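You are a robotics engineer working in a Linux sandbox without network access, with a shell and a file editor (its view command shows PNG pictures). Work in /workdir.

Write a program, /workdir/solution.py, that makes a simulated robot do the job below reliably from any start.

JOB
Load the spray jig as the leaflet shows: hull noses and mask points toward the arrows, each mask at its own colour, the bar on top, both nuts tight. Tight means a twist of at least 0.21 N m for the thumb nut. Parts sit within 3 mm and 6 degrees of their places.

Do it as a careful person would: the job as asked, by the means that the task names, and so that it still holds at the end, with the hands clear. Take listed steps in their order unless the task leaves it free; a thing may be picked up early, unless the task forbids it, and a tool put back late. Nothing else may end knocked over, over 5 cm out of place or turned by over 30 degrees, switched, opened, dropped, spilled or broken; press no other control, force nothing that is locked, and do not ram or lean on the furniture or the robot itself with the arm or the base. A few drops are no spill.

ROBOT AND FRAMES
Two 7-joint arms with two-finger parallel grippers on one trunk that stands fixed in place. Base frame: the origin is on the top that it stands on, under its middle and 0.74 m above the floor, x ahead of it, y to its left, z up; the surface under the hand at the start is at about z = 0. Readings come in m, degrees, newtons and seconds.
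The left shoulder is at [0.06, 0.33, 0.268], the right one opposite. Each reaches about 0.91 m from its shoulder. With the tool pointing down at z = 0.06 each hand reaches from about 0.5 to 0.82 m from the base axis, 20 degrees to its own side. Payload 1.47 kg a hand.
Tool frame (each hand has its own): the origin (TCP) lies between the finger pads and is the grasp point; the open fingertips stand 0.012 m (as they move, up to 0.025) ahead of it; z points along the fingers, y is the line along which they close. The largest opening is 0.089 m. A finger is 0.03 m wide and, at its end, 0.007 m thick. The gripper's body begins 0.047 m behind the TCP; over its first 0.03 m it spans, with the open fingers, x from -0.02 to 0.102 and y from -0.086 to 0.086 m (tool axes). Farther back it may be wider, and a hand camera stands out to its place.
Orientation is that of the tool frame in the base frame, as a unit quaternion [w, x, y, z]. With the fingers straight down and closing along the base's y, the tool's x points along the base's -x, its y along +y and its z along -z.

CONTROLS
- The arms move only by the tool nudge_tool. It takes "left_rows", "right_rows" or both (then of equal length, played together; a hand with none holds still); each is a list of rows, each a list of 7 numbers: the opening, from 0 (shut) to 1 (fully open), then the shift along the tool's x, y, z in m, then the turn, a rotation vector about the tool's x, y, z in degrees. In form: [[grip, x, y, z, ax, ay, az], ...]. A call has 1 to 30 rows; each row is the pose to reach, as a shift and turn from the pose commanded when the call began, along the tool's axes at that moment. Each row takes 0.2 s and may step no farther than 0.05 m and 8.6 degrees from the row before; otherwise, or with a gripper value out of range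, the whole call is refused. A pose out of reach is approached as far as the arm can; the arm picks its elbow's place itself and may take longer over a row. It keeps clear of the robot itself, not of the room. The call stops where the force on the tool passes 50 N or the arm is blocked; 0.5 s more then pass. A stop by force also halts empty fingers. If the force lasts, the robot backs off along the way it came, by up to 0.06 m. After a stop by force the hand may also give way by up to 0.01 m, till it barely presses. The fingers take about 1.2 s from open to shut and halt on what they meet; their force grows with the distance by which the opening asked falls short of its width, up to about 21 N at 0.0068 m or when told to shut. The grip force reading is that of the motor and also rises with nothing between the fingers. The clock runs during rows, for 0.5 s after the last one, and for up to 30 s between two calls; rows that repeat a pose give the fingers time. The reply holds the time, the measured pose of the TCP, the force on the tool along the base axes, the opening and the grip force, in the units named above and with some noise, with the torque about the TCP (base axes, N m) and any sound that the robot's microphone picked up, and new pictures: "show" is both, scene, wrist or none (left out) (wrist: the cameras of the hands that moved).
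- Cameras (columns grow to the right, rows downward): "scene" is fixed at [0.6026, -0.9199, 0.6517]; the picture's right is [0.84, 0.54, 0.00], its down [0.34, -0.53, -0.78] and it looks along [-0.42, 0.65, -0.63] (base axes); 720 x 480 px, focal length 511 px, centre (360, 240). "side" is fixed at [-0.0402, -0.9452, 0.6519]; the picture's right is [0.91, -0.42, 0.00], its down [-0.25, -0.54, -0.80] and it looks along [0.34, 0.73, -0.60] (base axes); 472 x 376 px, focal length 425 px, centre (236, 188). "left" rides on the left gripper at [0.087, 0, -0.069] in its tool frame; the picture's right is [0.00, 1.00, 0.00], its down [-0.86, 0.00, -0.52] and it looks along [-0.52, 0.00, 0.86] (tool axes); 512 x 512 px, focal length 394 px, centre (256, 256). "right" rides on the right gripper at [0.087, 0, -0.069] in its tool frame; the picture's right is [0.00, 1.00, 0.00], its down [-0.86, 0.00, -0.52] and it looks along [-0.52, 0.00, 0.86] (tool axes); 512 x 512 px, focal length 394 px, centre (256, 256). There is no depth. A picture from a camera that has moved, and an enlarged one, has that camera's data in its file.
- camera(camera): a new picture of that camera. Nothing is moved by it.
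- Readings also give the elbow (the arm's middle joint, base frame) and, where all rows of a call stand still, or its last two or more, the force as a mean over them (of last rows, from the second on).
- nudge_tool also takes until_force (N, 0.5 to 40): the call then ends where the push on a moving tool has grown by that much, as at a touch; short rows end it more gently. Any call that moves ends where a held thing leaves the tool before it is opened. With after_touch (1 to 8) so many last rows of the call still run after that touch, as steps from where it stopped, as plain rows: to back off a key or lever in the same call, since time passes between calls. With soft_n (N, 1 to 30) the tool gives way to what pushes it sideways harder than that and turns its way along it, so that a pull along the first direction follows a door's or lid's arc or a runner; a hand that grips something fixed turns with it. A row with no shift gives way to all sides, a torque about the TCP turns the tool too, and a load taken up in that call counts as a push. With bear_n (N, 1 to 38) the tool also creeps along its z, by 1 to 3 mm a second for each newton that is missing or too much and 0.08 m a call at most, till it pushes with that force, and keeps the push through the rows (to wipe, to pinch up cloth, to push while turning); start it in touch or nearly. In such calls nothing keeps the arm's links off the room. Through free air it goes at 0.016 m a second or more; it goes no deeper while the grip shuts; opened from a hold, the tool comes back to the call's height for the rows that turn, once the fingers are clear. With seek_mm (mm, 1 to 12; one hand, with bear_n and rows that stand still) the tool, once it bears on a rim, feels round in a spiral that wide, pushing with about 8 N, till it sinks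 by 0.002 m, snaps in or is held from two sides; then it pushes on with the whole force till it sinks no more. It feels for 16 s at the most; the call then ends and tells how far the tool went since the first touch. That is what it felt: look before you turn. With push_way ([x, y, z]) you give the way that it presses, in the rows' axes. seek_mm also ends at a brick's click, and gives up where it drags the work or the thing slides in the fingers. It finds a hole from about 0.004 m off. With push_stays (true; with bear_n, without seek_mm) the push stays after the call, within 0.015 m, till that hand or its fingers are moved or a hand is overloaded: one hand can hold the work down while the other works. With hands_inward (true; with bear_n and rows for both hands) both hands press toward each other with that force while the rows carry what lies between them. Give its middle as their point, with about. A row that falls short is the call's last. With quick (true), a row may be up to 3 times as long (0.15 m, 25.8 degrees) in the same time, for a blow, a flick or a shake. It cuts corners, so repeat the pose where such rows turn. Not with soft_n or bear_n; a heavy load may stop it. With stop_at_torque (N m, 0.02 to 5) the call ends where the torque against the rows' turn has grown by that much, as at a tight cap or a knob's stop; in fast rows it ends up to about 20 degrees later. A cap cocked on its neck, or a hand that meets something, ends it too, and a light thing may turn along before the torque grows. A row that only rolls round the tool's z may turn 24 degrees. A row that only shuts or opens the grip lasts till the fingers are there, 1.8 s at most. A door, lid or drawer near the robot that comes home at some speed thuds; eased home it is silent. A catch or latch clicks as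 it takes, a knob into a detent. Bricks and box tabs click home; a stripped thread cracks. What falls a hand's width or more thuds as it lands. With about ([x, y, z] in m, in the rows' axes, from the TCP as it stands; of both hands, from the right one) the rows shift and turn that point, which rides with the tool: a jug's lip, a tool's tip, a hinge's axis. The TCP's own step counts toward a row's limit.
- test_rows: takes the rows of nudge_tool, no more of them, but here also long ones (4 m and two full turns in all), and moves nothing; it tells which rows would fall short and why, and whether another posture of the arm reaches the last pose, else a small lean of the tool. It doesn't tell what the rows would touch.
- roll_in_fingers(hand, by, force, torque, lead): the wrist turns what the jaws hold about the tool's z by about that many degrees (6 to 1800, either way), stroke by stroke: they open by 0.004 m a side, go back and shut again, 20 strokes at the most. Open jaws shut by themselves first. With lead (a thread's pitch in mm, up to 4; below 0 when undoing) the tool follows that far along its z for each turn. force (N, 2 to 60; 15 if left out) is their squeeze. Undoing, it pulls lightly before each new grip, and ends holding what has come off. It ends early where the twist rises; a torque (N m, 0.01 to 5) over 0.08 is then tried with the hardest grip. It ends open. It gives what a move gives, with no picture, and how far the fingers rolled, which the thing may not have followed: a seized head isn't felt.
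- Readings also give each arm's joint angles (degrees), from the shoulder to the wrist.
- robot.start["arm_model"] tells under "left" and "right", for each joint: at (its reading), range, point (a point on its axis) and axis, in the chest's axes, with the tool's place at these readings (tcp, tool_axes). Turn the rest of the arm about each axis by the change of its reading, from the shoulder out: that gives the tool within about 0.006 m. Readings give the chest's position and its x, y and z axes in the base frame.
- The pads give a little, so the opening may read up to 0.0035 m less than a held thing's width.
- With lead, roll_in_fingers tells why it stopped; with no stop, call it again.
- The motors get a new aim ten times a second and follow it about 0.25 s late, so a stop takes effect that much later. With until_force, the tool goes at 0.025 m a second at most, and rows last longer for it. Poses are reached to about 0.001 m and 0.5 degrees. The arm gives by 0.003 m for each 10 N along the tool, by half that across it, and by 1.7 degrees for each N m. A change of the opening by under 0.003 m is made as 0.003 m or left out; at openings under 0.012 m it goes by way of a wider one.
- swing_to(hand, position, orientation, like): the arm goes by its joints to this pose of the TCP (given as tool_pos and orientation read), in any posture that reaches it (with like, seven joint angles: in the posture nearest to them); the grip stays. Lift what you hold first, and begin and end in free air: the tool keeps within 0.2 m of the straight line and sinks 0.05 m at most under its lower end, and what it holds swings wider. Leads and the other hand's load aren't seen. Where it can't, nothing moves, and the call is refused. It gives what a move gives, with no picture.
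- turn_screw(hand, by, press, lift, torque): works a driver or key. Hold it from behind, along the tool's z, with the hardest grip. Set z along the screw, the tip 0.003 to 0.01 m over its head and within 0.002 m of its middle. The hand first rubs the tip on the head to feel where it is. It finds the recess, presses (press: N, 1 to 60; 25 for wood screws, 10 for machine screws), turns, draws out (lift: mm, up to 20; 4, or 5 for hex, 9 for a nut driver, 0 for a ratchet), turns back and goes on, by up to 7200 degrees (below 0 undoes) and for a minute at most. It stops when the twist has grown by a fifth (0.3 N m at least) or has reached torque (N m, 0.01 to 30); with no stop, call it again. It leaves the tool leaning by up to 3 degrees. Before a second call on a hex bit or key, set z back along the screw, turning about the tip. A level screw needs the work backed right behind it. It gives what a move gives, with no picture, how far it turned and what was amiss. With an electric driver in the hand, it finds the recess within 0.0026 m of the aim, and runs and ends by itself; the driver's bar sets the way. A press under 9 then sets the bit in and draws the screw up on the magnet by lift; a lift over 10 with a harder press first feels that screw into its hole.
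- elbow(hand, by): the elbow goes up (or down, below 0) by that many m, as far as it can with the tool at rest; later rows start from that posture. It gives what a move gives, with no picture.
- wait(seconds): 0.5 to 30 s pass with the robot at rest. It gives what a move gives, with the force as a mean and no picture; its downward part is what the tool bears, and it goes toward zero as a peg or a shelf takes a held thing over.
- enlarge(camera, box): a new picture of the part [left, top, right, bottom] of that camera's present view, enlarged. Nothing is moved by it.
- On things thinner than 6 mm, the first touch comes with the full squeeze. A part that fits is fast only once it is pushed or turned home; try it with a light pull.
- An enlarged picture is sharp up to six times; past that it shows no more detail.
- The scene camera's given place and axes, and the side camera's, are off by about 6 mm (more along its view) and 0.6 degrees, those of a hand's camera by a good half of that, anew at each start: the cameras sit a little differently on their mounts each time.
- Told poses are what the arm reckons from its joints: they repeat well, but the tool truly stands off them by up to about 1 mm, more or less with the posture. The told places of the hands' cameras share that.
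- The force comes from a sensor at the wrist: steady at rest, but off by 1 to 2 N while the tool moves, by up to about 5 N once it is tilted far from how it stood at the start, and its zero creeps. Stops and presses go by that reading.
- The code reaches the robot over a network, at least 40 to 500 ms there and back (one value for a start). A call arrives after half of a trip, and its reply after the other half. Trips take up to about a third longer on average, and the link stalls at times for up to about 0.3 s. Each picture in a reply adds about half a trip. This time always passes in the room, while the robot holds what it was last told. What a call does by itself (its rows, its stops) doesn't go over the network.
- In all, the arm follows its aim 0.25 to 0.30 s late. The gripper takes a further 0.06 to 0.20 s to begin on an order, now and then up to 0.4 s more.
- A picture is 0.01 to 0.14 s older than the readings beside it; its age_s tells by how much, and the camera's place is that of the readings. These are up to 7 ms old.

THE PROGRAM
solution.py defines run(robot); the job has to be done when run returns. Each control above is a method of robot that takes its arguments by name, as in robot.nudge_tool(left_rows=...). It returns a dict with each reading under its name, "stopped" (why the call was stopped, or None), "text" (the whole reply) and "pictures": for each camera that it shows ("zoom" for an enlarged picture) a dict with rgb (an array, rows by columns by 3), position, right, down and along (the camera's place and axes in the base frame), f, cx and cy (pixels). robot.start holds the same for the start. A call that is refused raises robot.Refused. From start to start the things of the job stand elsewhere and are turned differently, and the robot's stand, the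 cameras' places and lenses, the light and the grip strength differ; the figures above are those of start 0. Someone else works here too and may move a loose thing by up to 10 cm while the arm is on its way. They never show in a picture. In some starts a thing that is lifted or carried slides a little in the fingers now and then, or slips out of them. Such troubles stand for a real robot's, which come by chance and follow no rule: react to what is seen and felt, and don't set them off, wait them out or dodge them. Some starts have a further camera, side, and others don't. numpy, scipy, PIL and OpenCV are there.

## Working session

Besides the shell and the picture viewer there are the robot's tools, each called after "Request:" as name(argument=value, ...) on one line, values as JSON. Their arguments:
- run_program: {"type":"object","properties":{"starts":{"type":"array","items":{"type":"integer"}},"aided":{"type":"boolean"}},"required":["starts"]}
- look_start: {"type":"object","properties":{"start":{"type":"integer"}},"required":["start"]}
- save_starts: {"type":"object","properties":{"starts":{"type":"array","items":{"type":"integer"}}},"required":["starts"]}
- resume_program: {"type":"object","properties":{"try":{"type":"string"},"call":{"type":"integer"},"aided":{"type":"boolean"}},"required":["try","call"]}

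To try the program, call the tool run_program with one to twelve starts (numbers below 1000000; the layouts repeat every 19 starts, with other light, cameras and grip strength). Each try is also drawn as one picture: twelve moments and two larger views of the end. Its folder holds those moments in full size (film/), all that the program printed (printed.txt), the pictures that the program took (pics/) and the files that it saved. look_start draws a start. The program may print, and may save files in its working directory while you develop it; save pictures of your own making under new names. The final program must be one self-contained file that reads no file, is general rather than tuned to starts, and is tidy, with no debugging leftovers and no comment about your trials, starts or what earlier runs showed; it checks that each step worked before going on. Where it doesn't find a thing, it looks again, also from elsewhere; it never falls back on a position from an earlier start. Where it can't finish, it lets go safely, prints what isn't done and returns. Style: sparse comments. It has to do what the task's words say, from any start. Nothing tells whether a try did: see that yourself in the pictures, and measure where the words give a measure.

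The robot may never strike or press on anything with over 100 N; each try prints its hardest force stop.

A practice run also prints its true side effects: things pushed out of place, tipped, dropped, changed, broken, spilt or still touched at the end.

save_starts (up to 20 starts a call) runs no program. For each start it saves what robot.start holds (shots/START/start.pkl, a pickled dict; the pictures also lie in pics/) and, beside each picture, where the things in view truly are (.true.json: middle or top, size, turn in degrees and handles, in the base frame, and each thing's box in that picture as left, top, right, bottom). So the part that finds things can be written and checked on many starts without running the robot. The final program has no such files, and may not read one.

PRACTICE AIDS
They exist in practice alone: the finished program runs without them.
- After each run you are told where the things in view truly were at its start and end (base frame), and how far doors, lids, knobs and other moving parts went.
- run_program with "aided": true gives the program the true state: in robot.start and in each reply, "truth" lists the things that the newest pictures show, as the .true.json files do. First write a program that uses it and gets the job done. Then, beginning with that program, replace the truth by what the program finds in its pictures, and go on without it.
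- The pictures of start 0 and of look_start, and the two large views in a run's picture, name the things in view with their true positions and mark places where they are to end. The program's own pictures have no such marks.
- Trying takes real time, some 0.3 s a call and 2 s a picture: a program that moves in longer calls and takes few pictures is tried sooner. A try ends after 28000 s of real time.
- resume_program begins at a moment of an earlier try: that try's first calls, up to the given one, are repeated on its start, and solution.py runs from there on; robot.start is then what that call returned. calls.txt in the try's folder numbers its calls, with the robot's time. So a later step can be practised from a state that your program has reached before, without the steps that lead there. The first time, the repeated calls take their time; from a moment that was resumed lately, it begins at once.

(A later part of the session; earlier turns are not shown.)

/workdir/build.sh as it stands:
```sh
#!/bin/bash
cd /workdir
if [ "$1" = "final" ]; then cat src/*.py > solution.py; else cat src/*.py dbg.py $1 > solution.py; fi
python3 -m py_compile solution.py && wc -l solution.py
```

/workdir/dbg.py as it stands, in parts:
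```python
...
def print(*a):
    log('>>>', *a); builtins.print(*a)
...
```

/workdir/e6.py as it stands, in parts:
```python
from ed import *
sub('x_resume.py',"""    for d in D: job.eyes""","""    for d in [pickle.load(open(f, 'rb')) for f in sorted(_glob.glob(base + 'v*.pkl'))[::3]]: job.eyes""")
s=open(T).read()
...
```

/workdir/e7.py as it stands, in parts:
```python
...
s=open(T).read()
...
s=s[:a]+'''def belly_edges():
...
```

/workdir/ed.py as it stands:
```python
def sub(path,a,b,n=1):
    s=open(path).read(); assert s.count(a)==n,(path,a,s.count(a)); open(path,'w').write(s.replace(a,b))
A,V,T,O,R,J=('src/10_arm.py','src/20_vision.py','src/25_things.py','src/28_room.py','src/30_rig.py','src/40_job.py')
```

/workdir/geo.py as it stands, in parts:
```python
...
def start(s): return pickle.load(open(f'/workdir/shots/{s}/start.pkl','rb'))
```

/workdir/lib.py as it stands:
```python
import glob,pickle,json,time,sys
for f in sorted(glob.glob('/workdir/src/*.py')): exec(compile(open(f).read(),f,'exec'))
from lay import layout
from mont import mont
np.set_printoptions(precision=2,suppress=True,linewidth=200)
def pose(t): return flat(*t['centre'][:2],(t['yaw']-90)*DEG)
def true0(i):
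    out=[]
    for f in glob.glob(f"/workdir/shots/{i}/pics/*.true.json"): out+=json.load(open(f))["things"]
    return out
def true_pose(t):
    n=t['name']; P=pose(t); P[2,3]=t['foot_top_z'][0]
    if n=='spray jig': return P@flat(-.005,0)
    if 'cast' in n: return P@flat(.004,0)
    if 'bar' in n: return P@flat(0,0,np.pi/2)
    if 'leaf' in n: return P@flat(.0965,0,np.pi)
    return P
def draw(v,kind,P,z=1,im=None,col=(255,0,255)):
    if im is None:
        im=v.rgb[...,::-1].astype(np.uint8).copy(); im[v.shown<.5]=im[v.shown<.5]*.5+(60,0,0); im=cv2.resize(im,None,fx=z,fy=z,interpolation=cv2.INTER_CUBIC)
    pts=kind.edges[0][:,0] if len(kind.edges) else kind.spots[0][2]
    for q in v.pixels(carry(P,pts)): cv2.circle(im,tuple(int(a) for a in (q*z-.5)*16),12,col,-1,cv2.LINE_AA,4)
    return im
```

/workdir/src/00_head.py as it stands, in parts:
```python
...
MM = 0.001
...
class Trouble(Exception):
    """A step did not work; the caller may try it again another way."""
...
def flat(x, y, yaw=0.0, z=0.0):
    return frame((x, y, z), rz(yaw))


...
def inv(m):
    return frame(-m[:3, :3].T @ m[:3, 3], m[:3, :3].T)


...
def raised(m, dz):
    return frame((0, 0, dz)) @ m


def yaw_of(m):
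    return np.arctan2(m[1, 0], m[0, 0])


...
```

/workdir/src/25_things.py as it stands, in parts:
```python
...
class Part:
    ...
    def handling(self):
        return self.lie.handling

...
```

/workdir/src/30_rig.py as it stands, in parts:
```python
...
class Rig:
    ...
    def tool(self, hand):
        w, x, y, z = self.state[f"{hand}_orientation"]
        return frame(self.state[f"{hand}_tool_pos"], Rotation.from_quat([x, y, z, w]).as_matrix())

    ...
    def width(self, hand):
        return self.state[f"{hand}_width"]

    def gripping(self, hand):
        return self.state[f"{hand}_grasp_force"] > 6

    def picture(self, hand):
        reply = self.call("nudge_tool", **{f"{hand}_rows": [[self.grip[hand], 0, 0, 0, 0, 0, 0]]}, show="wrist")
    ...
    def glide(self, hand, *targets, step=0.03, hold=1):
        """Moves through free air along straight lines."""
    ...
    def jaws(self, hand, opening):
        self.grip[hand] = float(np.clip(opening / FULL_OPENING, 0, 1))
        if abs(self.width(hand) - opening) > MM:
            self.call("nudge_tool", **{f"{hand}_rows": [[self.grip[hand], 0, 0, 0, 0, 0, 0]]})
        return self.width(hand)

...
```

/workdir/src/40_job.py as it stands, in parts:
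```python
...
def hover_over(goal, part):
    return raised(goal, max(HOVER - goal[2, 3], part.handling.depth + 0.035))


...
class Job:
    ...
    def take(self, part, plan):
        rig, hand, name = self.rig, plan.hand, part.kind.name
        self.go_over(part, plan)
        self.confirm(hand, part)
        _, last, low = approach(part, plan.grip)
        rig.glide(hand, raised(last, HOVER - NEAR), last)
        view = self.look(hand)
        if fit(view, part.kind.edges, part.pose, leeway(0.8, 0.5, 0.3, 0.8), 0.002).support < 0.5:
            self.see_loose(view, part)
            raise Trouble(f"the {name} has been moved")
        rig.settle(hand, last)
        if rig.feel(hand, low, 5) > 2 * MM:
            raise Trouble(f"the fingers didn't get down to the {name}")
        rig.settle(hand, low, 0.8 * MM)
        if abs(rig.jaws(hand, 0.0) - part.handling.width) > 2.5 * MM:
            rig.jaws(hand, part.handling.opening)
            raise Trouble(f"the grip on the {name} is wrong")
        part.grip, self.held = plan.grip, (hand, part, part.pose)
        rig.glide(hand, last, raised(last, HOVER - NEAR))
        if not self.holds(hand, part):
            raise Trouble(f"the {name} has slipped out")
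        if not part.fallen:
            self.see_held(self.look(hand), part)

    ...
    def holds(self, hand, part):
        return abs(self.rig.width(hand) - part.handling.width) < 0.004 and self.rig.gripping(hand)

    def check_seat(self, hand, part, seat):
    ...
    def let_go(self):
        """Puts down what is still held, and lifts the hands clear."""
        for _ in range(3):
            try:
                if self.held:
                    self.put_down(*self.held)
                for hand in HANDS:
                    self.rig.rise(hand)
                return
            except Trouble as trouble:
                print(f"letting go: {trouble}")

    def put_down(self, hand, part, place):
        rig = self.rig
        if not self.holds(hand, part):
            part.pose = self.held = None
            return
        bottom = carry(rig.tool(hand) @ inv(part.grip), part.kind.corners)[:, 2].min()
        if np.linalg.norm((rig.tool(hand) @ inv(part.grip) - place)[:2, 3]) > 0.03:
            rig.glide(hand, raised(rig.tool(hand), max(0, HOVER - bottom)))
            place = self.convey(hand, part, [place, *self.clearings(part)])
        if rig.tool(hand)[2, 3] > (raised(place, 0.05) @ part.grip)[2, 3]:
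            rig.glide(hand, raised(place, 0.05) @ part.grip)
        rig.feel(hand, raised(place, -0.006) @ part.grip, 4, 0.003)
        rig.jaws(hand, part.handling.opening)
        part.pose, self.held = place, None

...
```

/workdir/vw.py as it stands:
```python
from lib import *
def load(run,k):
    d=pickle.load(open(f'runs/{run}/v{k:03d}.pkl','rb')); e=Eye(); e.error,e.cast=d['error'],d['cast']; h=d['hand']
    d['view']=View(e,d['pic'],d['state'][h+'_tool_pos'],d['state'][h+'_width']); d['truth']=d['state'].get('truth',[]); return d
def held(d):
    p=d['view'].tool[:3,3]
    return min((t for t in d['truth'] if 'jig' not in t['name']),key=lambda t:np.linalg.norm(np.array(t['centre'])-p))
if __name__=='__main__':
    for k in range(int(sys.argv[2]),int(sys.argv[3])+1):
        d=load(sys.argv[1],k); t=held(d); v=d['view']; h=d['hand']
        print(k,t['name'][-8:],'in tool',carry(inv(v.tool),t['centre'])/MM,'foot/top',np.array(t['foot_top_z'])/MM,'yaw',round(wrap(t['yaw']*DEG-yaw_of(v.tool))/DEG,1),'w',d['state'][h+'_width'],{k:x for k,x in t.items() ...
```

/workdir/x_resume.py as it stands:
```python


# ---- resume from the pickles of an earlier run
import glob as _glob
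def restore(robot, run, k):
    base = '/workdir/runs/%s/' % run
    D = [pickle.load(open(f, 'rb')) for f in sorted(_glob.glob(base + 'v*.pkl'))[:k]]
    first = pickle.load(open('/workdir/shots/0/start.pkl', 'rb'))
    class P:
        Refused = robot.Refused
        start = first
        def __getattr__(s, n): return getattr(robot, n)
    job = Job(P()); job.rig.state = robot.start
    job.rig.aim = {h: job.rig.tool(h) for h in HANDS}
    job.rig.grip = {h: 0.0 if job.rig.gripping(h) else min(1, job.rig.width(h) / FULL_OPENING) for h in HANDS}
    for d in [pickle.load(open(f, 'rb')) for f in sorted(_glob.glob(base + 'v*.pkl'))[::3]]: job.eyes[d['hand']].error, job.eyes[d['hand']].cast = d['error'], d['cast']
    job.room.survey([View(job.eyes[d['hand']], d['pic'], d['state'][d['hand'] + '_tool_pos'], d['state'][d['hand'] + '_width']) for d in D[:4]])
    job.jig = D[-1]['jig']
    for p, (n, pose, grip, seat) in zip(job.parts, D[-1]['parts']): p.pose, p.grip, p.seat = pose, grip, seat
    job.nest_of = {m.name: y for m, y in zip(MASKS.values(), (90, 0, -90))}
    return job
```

View /workdir/runs/049_start117/film.png

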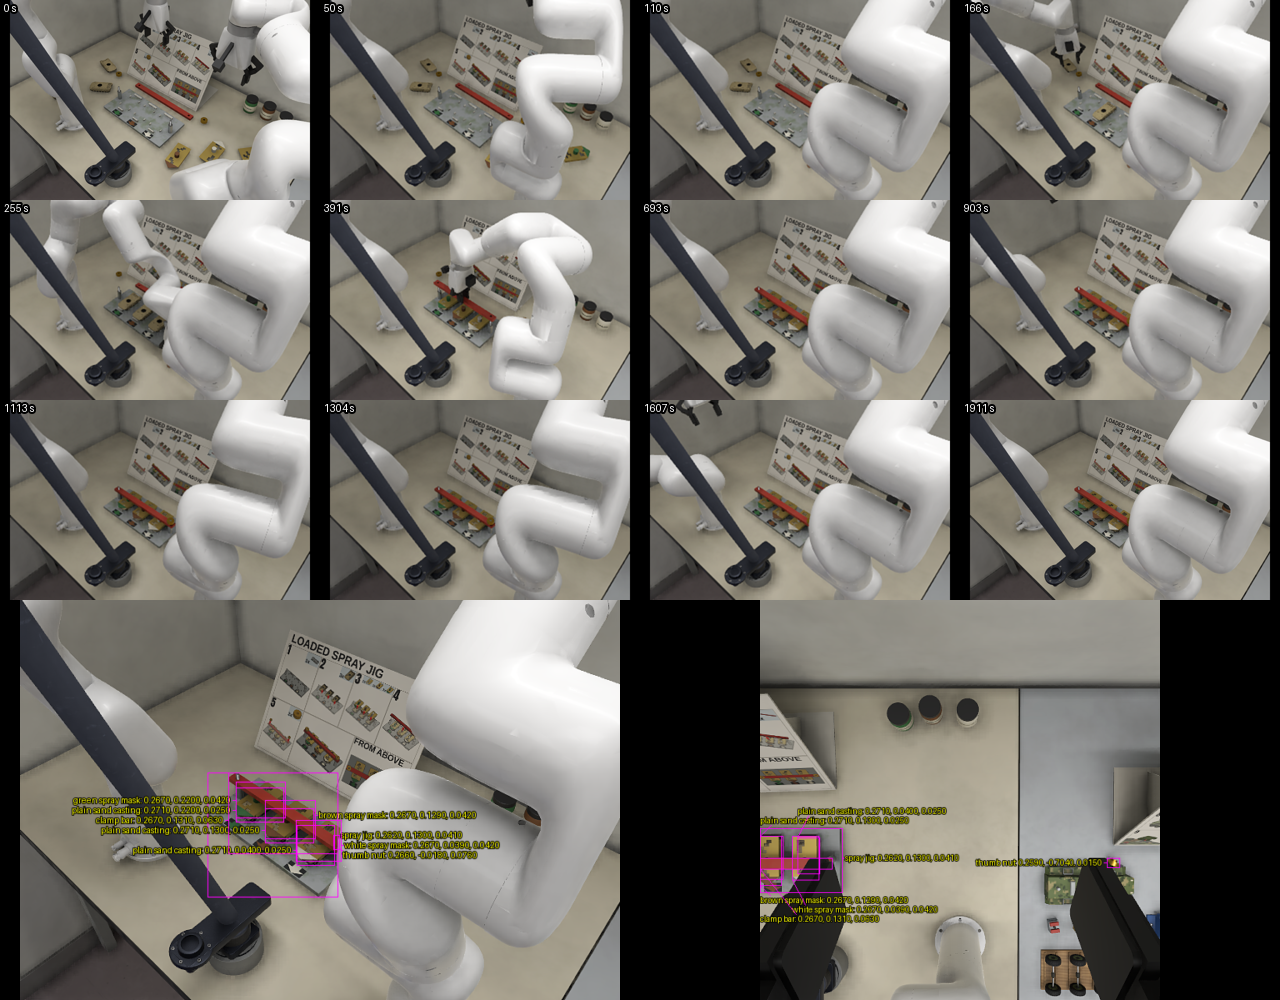

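```bash
cd /workdir; sed -n 150,176p runs/049_start117/log.txt | cut -c1-260; cat runs/049_start117/printed.txt | tail -5; for r in runs/0{17,18,22,24,28,40,42,49}_*; do n=$(grep -c 'nut has slipped\|nut has shifted\|nut isn.t on its' $r/log.txt 2>/dev/null); [ "$n" != 0 ] && echo "$r $n $(grep '>>>' $r/log.txt | tail -1 | cut -c1-80)"; done
```

```text
   #299 roll -> left [ 30.   0.  29. 141.   0.  39. -32.] right [ -0. -25.   0.  75.  -0. 100.   0.] (0.0s)
   #302 t=624 roll_in_fingers: fingers rolled: 540.0 | strokes: 5
   #302 roll -> left [ 30.   0.  29. 141.   0.  38. -31.] right [  0. -25.   0.  75.  -0. 100.   0.] (0.1s)
   #305 t=639 roll_in_fingers: fingers rolled: 10.0 | strokes: 2 | stopped: the twist at the wrist rose to the torque asked for
   #305 roll -> left [ 30.   0.  29. 141.  -0.  39. -43.] right [ -0. -25.   0.  75.  -0. 100.   0.] (0.0s)
   #312 t=658 roll_in_fingers: fingers rolled: 10.0 | strokes: 2 | stopped: the twist at the wrist rose to the torque asked for
   #312 roll -> left [ 30.   0.  29. 141.  -0.  39. -44.] right [ -0. -25.   0.  75.  -0. 100.   0.] (0.0s)
      v069 see_jig jig 0.83/1 moved [-0.   0.2  0.1] [0. 0. 0.] err [0.2 0.1 0.2] [ 0.   0.  -0.2]
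      v069 see_nut nut 0.96/2 moved [ 0.  -0.  -7.1] [0. 0. 0.] err [ 0.2  0.2 -0.3] [  0.    0.  -66.2]
#314 t=660 load  
#314 t=660 plan nut 
   #314 plan -> right 4.9 grip [ 0.   0.  27.1] yaw 0 goal 2 (1.9s)
#314 t=660 take nut 
      v070 see_loose nut 0.97/8 moved [0.6 0.5 0. ] [ 0. -0. -0.] err [ 0.7 -0.7  0. ] [  0.  -0. 108.]
   #323 feel -> 0.5 mm (0.0s)
>>> fasten: the nut has slipped out
#326 t=681 put_down right nut 
#326 t=681 load  
#326 t=681 find  
   #332 t=692 nudge_tool: heard: thud
   #343 POSTURE left from [  5. -16. -31. 115. -13.  48.   9.] asked [  5. -79. -29. 134.  -1. 109. -65.] got [-19. -67. -26. 134.   8. 111. -86.]
>>> fasten: the nut isn't in sight
#362 t=747 load  
#362 t=747 find  
>>> fasten: the nut isn't in sight
#397 t=812 load  
#397 t=812 find  
fasten: the nut isn't in sight
fasten: the nut isn't in sight
fasten: the nut isn't in sight
Giving up: fasten failed 20 times
Not done: nut not in place
runs/017_start1  
runs/017_start12  
runs/018_start40 1 >>> The jig is loaded and both nuts are tight.
runs/049_start117 1 >>> Not done: nut not in placegrep: runs/017_start1/log.txt: No such file or directory
grep: runs/017_start12/log.txt: No such file or directory
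```

```bash
cd /workdir; sed -n 315,340p runs/049_start117/calls.txt; ls runs/049_start117/ | grep -v pkl; python3 - <<'E'
from vw import *
for k in range(70,77):
    d=load('049_start117',k); s=d['state']; h=d['hand']
    print(k,d['n'],s['t'],h,s['right_tool_pos'],s['right_width'],s['right_grasp_force'],[(t['centre'],t['tilt'],t['foot_top_z']) for t in d['truth'] if 'nut' in t['name']])
E
grep -c thud runs/0{17,18,22,24,28,40,42,49}_*/log.txt | grep -v ':0'
```

```text
315 664.5 s swing_to
316 665.9 s swing_to
317 667.8 s nudge_tool
318 670.0 s swing_to
319 670.8 s nudge_tool
320 672.7 s nudge_tool
321 673.5 s nudge_tool
322 674.6 s nudge_tool
323 676.8 s nudge_tool
324 677.8 s nudge_tool
325 679.2 s nudge_tool
326 681.0 s nudge_tool
327 683.8 s swing_to
328 686.1 s nudge_tool
329 686.9 s nudge_tool
330 689.0 s nudge_tool
331 689.8 s nudge_tool
332 692.3 s nudge_tool
333 693.1 s nudge_tool
334 695.1 s nudge_tool
335 696.0 s nudge_tool
336 699.7 s nudge_tool
337 701.7 s swing_to
338 703.6 s swing_to
339 704.4 s nudge_tool
340 706.9 s swing_to
calls.txt
film
film.png
log.txt
pics
printed.txt
solution.py
70 319 670.8 right [0.4115, -0.0839, 0.1324] 0.0435 0.1 [([0.266, -0.018, 0.076], 0, [0.069, 0.084]), ([0.413, -0.083, 0.008], 0, [0.0, 0.015])]
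71 321 673.5 right [0.412, -0.0836, 0.0669] 0.0435 0.1 [([0.266, -0.018, 0.076], 0, [0.069, 0.084]), ([0.413, -0.083, 0.008], 0, [0.0, 0.015])]
72 329 686.9 left [0.3865, -0.3293, 0.6591] 0.0287 28.2 [([0.266, -0.018, 0.076], 0, [0.069, 0.084]), ([0.396, -0.329, 0.643], 30, [0.627, 0.658])]
73 331 689.8 left [0.3865, -0.3293, 0.6591] 0.0287 28.3 [([0.266, -0.018, 0.076], 0, [0.069, 0.084]), ([0.396, -0.329, 0.643], 30, [0.627, 0.658])]
74 333 693.1 right [0.3855, -0.3302, 0.6591] 0.0887 0.0 [([0.266, -0.018, 0.076], 0, [0.069, 0.084]), ([0.322, -0.576, 0.015], 90, [-0.004, 0.034])]
75 335 696.0 right [0.3857, -0.3302, 0.6594] 0.0 23.7 [([0.266, -0.018, 0.076], 0, [0.069, 0.084]), ([0.259, -0.704, 0.015], 90, [-0.004, 0.033])]
76 339 704.4 left [0.3857, -0.3302, 0.6594] 0.0 22.7 [([0.266, -0.018, 0.076], 0, [0.069, 0.084]), ([0.259, -0.704, 0.015], 90, [-0.004, 0.033])]
runs/018_start38/log.txt:1
runs/022_start59/log.txt:1
runs/028_start78/log.txt:1
runs/028_start83/log.txt:1
runs/040_start77/log.txt:1
runs/040_start80/log.txt:2
runs/042_start107/log.txt:1
runs/042_start98/log.txt:1
runs/049_start117/log.txt:1grep: runs/017_*/log.txt: No such file or directory
```

```bash
cd /workdir; for r in 018_start38 022_start59 028_start78 028_start83 040_start77 040_start80 042_start107 042_start98; do echo "== $r"; grep -n -B4 -A3 thud runs/$r/log.txt | cut -c1-170; done
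cat > x1.py <<'E'
def run(robot):
    s = robot.start
    builtins.print({k: v for k, v in s.items() if k.startswith('right_') or k == 't'})
    for _ in range(6):
        s = robot.wait(seconds=0.5)
        builtins.print(s['t'], s['right_width'], s['right_grasp_force'], s['right_contact_force'])
E
./build.sh x1.py
```

```text
== 018_start38
48-      v022 fit hull 0.93 moved [-0.3 -0.1 -0.1] [ 0.   0.  -0.3] err [-0.1  0.2 -0.1] [ 0.   0.  -0.3]
49-   #78 feel -> 0.7 mm (0.0s)
50-      v023 fit hull 0.90 moved [-0.1  0.1  0.3] [ 0.  -0.3 -0.3] err [ 0.1 -0.1  0.1] [-0.1 -0.3 -0.5]
51-#82 t=143 convey right hull 
52:   #83 t=145 swing_to: heard: thud | stopped (right hand): the held thing left the tool; the commanded pose is now the measured one
53->>> load: stopped (right hand): the held thing left the tool; the commanded pose is now the measured one
54-#83 t=145 put_down right hull 
55-#83 t=145 load hull {'attempt': 1}
== 022_start59
102-      v048 see_loose green mask 0.88/3 moved [-0.8  1.  -0.1] [-0.1  0.   0.2] err [ 0.2 -0.  -0.1] [-0.1  0.   0.2]
103-   #214 feel -> 0.4 mm (0.0s)
104-      v050 see_held green mask 0.76/12 moved [ 0.2  0.8 -0.6] [-0.   0.1  0.3] err [ 0.4  0.1 -0.4] [-0.5  0.1  0.2]
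105-#218 t=424 convey right green mask 
106:   #219 t=427 swing_to: heard: thud | stopped (right hand): the held thing left the tool; the commanded pose is now the measured one
107->>> load: stopped (right hand): the held thing left the tool; the commanded pose is now the measured one
108-#219 t=427 put_down right green mask 
109-#219 t=427 load  {'attempt': 1}
== 028_start78
79-      v042 see_loose white mask 1.00/1 moved [ 0.2 -0.4  0.1] [-0.  -0.  -6.8] err [ 0.2 -0.4  0.1] [-0.  -0.  -0.3]
80-   #183 feel -> 0.1 mm (0.0s)
81-      v044 see_held white mask 0.98/1 moved [-0.2  0.7 -0.4] [-0.2  0.2  0. ] err [-0.3  0.4  0.1] [-0.3 -0.1 -0.3]
82-#187 t=330 convey left white mask 
83:   #188 t=332 swing_to: heard: thud | stopped (left hand): the held thing left the tool; the commanded pose is now the measured one
84->>> load: stopped (left hand): the held thing left the tool; the commanded pose is now the measured one
85-#188 t=332 put_down left white mask 
86-#188 t=332 load  {'attempt': 2}
== 028_start83
38-   #98 plan -> left 5.6 grip [-14.    0.   31.8] yaw 0 goal 0 (0.7s)
39-#98 t=178 take hull 
40-      v027 see_loose hull 0.79/3 moved [ 0.6 -1.6  0.1] [0.  0.  0.1] err [ 0.4 -0.3  0.1] [ 0.   0.  -0.4]
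41-   #105 feel -> -0.0 mm (0.0s)
42:   #108 t=195 nudge_tool: heard: thud
43-   #109 t=196 nudge_tool: stopped in row 1 (left hand): the held thing left the tool; the commanded pose is now the measured one
44-      v029 see_held hull 0.30/24 moved [0. 0. 0.] [0. 0. 0.] err [  1.2 -12.1 105. ] [ 0.1  0.1 -7.6]
45->>> load: the hull has shifted in the fingers
== 040_start77
112-   #235 plan -> right 2.9 grip [ 0.   0.  26.5] yaw 0 goal 0 (0.2s)
113-#235 t=397 take bar 
114-      v057 see_loose bar 0.99/1 moved [0.3 2.5 0.4] [-0.  -0.1  0.2] err [-0.5  0.5  0.4] [  -0.2    0.  -179.9]
115-   #243 feel -> 0.1 mm (0.0s)
116:   #246 t=415 nudge_tool: heard: thud | stopped in row 6 (right hand): the held thing left the tool; the commanded pose is now the measured one
117->>> load: stopped in row 6 (right hand): the held thing left the tool; the commanded pose is now the measured one
118-#246 t=415 put_down right bar 
119-#246 t=415 load  {'attempt': 1}
== 040_start80
106-   #226 plan -> right 3.6 grip [ 0.   0.  39.3] yaw -90 goal 0 (0.9s)
107-#226 t=401 take white mask 
108-      v057 see_loose white mask 0.98/1 moved [-2.4  1.1  0.1] [-0.  -0.1  6.6] err [0.7 0.3 0.1] [-0.  -0.1  0. ]
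109-   #234 feel -> -0.1 mm (0.0s)
110:   #237 t=424 nudge_tool: heard: thud | stopped in row 6 (right hand): the held thing left the tool; the commanded pose is now the measured one
111->>> load: stopped in row 6 (right hand): the held thing left the tool; the commanded pose is now the measured one
112-#237 t=424 put_down right white mask 
113-#237 t=424 load  {'attempt': 2}
--
116-   #247 plan -> right 4.5 grip [ 0.   0.  39.3] yaw 0 goal 0 (1.0s)
117-#247 t=442 take white mask 
118-      v063 see_loose white mask 0.98/1 moved [-1.5  1.   0.1] [-0.  -0.1 -7.4] err [ 1.3 -0.   0.1] [-0.  -0.1 -0.2]
119-   #254 feel -> -0.1 mm (0.0s)
120:   #257 t=463 nudge_tool: heard: thud | stopped in row 6 (right hand): the held thing left the tool; the commanded pose is now the measured one
121->>> load: stopped in row 6 (right hand): the held thing left the tool; the commanded pose is now the measured one
122-#257 t=463 put_down right white mask 
123-#257 t=463 load  {'attempt': 3}
== 042_start107
22-   #68 plan -> left 3.3 grip [-14.    0.   31.8] yaw 180 goal 0 (0.3s)
23-#68 t=121 take hull 
24-      v021 see_loose hull 0.86/19 moved [-1.8  0.   1.3] [2.7 0.2 1.5] err [-1.8  1.   1.3] [2.7 0.2 1. ]
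25-   #79 feel -> -1.2 mm (0.0s)
26:   #82 t=141 nudge_tool: heard: thud | stopped in row 6 (left hand): the held thing left the tool; the commanded pose is now the measured one
27->>> load: stopped in row 6 (left hand): the held thing left the tool; the commanded pose is now the measured one
28-#82 t=141 put_down left hull 
29-#82 t=141 load  {'attempt': 1}
== 042_start98
172-      v073 see_loose nut 0.99/1 moved [-0.8  0.3  0. ] [-0. -0. -0.] err [ 0.4 -0.7  0. ] [  0.  -0. 108.]
173-   #313 feel -> 0.1 mm (0.0s)
174-      v075 see_held nut 1.00/1 moved [-0.1 -0.1 -0.2] [ 0. -0.  0.] err [ 0.5 -0.7 -0.1] [  0.1   0.2 107.1]
175-#317 t=757 convey right nut 
176:   #318 t=758 swing_to: heard: thud | stopped (right hand): the held thing left the tool; the commanded pose is now the measured one
177-   #318 POSTURE right from [ 22.   0.  13. 134.   0.  46.  35.] asked [64. 39. 10. 76. -7. 66. 75.] got [ 36.  11.  11. 117.  -1.  52.  46.]
178->>> load: stopped (right hand): the held thing left the tool; the commanded pose is now the measured one
179-#318 t=758 put_down right nut 
1987 solution.py
```

Request:
resume_program(try="049_start117", call=326, aided=true)

```text
start 117: the program ran to its end; ended at 688 s after 6 calls; force stops 0; side effects: jig nut1 is still touched; picture: runs/050_start117/film.png
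truly, at the start (base frame, m): spray jig middle [0.262, 0.13, 0.041], turned -90.0 degrees; plain sand casting middle [0.261, 0.406, 0.011], turned -145.0 degrees; green spray mask middle [0.406, -0.323, 0.015], turned 51.0 degrees; plain sand casting middle [0.112, 0.479, 0.011], turned 28.0 degrees; brown spray mask middle [0.196, -0.111, 0.015], turned -82.0 degrees; plain sand casting middle [0.396, 0.508, 0.011], turned -14.0 degrees; white spray mask middle [0.307, -0.2, 0.015], turned 91.0 degrees; clamp bar middle [0.391, 0.13, 0.006], turned -90.0 degrees; thumb nut middle [0.385, 0.417, 0.008], turned 173.0 degrees; thumb nut middle [0.413, -0.083, 0.008], turned -18.0 degrees; spray jig leaflet middle [0.524, 0.189, 0.133], turned -88.0 degrees; green paint jar middle [0.606, -0.19, 0.036], turned -102.0 degrees; brown paint jar middle [0.618, -0.265, 0.036], turned -88.0 degrees; white paint jar middle [0.606, -0.34, 0.036], turned -74.0 degrees
truly, at the end (base frame, m): spray jig middle [0.262, 0.13, 0.041], turned -90.0 degrees; plain sand casting middle [0.271, 0.13, 0.025], turned -90.0 degrees; green spray mask middle [0.267, 0.22, 0.042], turned -90.0 degrees; plain sand casting middle [0.271, 0.22, 0.025], turned -90.0 degrees; brown spray mask middle [0.267, 0.129, 0.042], turned -90.0 degrees; plain sand casting middle [0.271, 0.04, 0.025], turned -90.0 degrees; white spray mask middle [0.267, 0.039, 0.042], turned -90.0 degrees; clamp bar middle [0.267, 0.131, 0.063], turned -90.0 degrees; thumb nut middle [0.266, -0.018, 0.076], turned 66.0 degrees; thumb nut middle [0.412, -0.083, 0.113], turned -15.0 degrees; green paint jar middle [0.606, -0.19, 0.036], turned -102.0 degrees; brown paint jar middle [0.618, -0.265, 0.036], turned -88.0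 degrees; spray jig leaflet middle [0.524, 0.189, 0.133], turned -88.0 degrees; white paint jar middle [0.606, -0.34, 0.036], turned -74.0 degrees
{'t': 681.0, 'right_tool_pos': [0.412, -0.0836, 0.1322], 'right_orientation': [-0.003, 1.0, 0.0, -0.001], 'right_contact_force': [0.8, 0.4, -0.3], 'right_moment': [-0.07, 0.13, 0.01], 'right_width': 0.0287, 'right_grasp_force': 3.5, 'right_joint angles': [43.3, 0.1, -8.5, 133.9, 0.5, 45.9, 34.6], 'right_elbow': [0.1031, -0.2999, 0.561]}
682.1 0.0287 28.5 [0.8, 0.5, -0.3]
683.2 0.0287 27.8 [0.7, 0.5, -0.4]
684.3 0.0287 28.2 [0.9, 0.5, -0.3]
685.3 0.0287 27.8 [0.7, 0.6, -0.4]
686.4 0.0287 28.0 [0.8, 0.6, -0.3]
687.5 0.0287 27.9 [0.8, 0.5, -0.3]
```

```bash
cd /workdir; grep -l 'letting go' runs/*/log.txt | head; echo ---; grep -h 'letting go' runs/*/log.txt | sort | uniq -c | sort -rn | head; echo ---; grep -c 'has slipped out' runs/0{18,22,24,28,40,42,49}_*/log.txt | grep -v ':0'; echo ---; for r in runs/0{18,22,24,28,40,42,49}_*; do grep -q 'is loaded' $r/printed.txt || echo "$r $(grep '>>>' $r/log.txt | tail -4 | cut -c1-70 | tr '\n' ' ')"; done; grep -h '>>>' runs/0{40,42,49}_*/log.txt | sed 's/[0-9]\+/N/g' | cut -c1-110 | sort | uniq -c | sort -rn
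```

```text
runs/049_start113/log.txt
---
      1 >>> letting go: stopped in row 4 (left hand): the held thing left the tool; the commanded pose is now the measured one
---
runs/049_start117/log.txt:1
---
runs/018_start46 >>> tighten: the jig isn't where it was >>> tighten: the jig isn't where it was >>> Giving up: tighten failed 8 times >>> Not done: nut not in place, nut not tight 
runs/018_start47 >>> load: the fingers met something above the hull >>> load: the right hand fell short >>> Giving up: load failed 8 times >>> Not done: bar not in place, green mask not in place, brown mask no 
runs/024_start74 >>> load: the nut has been moved >>> load: the nut has been moved >>> Giving up: load failed 12 times >>> Not done: nut not in place 
runs/040_start77 >>> load: the bar is out of reach >>> load: the bar is out of reach >>> Giving up: load failed 16 times >>> Not done: bar not in place, nut not in place, nut not in place 
runs/042_start105 >>> load: there is no room for a hand at the nut >>> load: there is no room for a hand at the nut >>> Giving up: load failed 16 times >>> Not done: nut not in place 
runs/042_start99 >>> load: the hull isn't in sight >>> load: the hull isn't where it was >>> Giving up: load failed 16 times >>> Not done: bar not in place, green mask not in place, brown mask no 
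runs/049_start117 >>> fasten: the nut isn't in sight >>> fasten: the nut isn't in sight >>> Giving up: fasten failed 20 times >>> Not done: nut not in place 
     32 >>> The jig is loaded and both nuts are tight.
     19 >>> fasten: the nut isn't in sight
     16 >>> load: there is no room for a hand at the nut
     15 >>> load: the bar is out of reach
     14 >>> load: stopped in row N (left hand): the held thing left the tool; the commanded pose is now the measured o
     12 >>> the hull stopped N mm above its place
     11 >>> load: the hull isn't in sight
      8 >>> load: the hull isn't where it was
      7 >>> load: stopped in row N (right hand): the held thing left the tool; the commanded pose is now the measured 
      6 >>> load: the hull has been moved
      3 >>> load: the nut doesn't sit right
      3 >>> load: the hull lies otherwise than planned for
      3 >>> load: the fingers didn't get down to the hull
      3 >>> Giving up: load failed N times
      2 >>> the nut stopped N mm above its place
      2 >>> the green mask stopped N mm above its place
      2 >>> load: the nut lay upside down
      2 >>> load: the hull doesn't go in
      2 >>> load: the green mask has been moved
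      2 >>> load: the green mask had to be put down on the way
      2 >>> load: the bar on its edge lies otherwise than planned for
      2 >>> load: no way to carry the hull
      2 >>> Not done: nut not in place
      1 >>> load: the white mask isn't where it was
      1 >>> load: the white mask has been moved
      1 >>> load: the upturned nut lies otherwise than planned for
      1 >>> load: the left hand fell short
      1 >>> load: the hull had to be slid clear
      1 >>> load: the brown mask has been moved
      1 >>> load: the bar on its edge had to be slid clear
      1 >>> load: the bar has been moved
      1 >>> load: the bar had to be turned over
      1 >>> load: swing_to was refused: it found no way there; nothing moved
      1 >>> load: stopped (right hand): the held thing left the tool; the commanded pose is now the measured one
      1 >>> load: stopped (left hand): the held thing left the tool; the commanded pose is now the measured one
      1 >>> letting go: stopped in row N (left hand): the held thing left the tool; the commanded pose is now the meas
      1 >>> fasten: the upturned nut lies otherwise than planned for
      1 >>> fasten: the nut has slipped out
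      1 >>> fasten: the nut had to be turned over
      1 >>> fasten: stopped in row N (left hand): the held thing left the tool; the commanded pose is now the measured
      1 >>> Not done: bar not in place, nut not in place, nut not in place
      1 >>> Not done: bar not in place, green mask not in place, brown mask not in place, white mask not in place, hul
      1 >>> Giving up: fasten failed N times
```

```bash
cd /workdir; rm -rf src_v4; cp -r src src_v4; python3 - <<'E'
from ed import *
sub(R,'''    def gripping(self, hand):
        return self.state[f"{hand}_grasp_force"] > 6

''','')
sub(J,'''        return abs(self.rig.width(hand) - part.handling.width) < 0.004 and self.rig.gripping(hand)
''','''        """Judged by the width at which the jaws halt, since their force may dip while a part slides."""
        return abs(self.rig.jaws(hand, 0.0) - part.handling.width) < 0.004
''')
sub(J,'''        """Puts down what is still held, and lifts the hands clear."""
        for _ in range(3):
            try:
                if self.held:
                    self.put_down(*self.held)
''','''        """Puts down what is still held, at the worst right where it is, and lifts the hands clear."""
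        for attempt in range(4):
            try:
                if self.held:
                    hand, part, place = self.held
                    pose = self.rig.tool(hand) @ inv(part.grip)
                    self.put_down(hand, part, place if attempt < 2 else flat(*pose[:2, 3], yaw_of(pose)))
''')
sub(J,'''        if not self.holds(hand, part):
            part.pose = self.held = None
            return
''','''        if rig.jaws(hand, 0.0) < 2 * MM:
            part.pose = self.held = None
            return
''')
sub(J,'''        if rig.tool(hand)[2, 3] > (raised(place, 0.05) @ part.grip)[2, 3]:
            rig.glide(hand, raised(place, 0.05) @ part.grip)
''','''        above = hover_over(place, part) @ part.grip
        if rig.tool(hand)[2, 3] > above[2, 3] - 0.01:
            rig.glide(hand, above)
''')
sub(J,'''raise Trouble(f"the {name} has slipped out")''','''raise Trouble(f"the {name} has slipped")''')
sub('x_resume.py','0.0 if job.rig.gripping(h) else',"0.0 if robot.start[h + '_grasp_force'] > 6 else")
E
grep -n "def put_down" -A18 src/40_job.py; cat runs/049_start113/log.txt | grep -n 'letting go' -B8 -A8 | cut -c1-200
```

```text
564:    def put_down(self, hand, part, place):
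565-        rig = self.rig
566-        if rig.jaws(hand, 0.0) < 2 * MM:
567-            part.pose = self.held = None
568-            return
569-        bottom = carry(rig.tool(hand) @ inv(part.grip), part.kind.corners)[:, 2].min()
570-        if np.linalg.norm((rig.tool(hand) @ inv(part.grip) - place)[:2, 3]) > 0.03:
571-            rig.glide(hand, raised(rig.tool(hand), max(0, HOVER - bottom)))
572-            place = self.convey(hand, part, [place, *self.clearings(part)])
573-        above = hover_over(place, part) @ part.grip
574-        if rig.tool(hand)[2, 3] > above[2, 3] - 0.01:
575-            rig.glide(hand, above)
576-        rig.feel(hand, raised(place, -0.006) @ part.grip, 4, 0.003)
577-        rig.jaws(hand, part.handling.opening)
578-        part.pose, self.held = place, None
579-
580-    def meeting(self, giver, part, catch):
581-        """The posture in which one hand offers a part so that the other can get at it."""
582-        rig, taker, choices = self.rig, other_hand(giver), [(np.inf, None)]
44-      v028 see_jig jig 0.79/1 moved [ 0.3 -0.1  0.1] [0. 0. 0.] err [ 0.5  0.1 -0. ] [ 0.   0.  -0.1]
45-      v029 see_held hull 0.83/12 moved [-0.1 -0.   0. ] [0.  0.1 0.1] err [ 7.7 -0.5 -0.4] [0.3 0.1 2.4]
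46-   #118 t=190 nudge_tool: stopped in row 8 (left hand): touch
47-   #118 feel -> 9.8 mm (0.0s)
48->>> the hull stopped 6 mm above its place
49->>> load: the hull doesn't go in
50-#119 t=191 put_down left hull 
51-   #120 t=192 nudge_tool: stopped in row 4 (left hand): the held thing left the tool; the commanded pose is now the measured one
52:>>> letting go: stopped in row 4 (left hand): the held thing left the tool; the commanded pose is now the measured one
53-#120 t=192 put_down left hull 
54-#120 t=192 load  {'attempt': 1}
55-#120 t=192 find  
56-#129 t=207 plan hull 
57-   #129 plan -> left 3.6 grip [-14.    0.   31.8] yaw 0 goal 1 (0.5s)
58-#129 t=207 take hull 
59-      v034 see_loose hull 0.90/17 moved [0.4 1.3 1.6] [-1.3  3.4 -1.9] err [-0.6 -0.7  2.6] [-1.4  3.4  0.2]
60-   #137 feel -> 0.4 mm (0.0s)
```

```bash
cd /workdir; ./build.sh
```

```text
1982 solution.py
```

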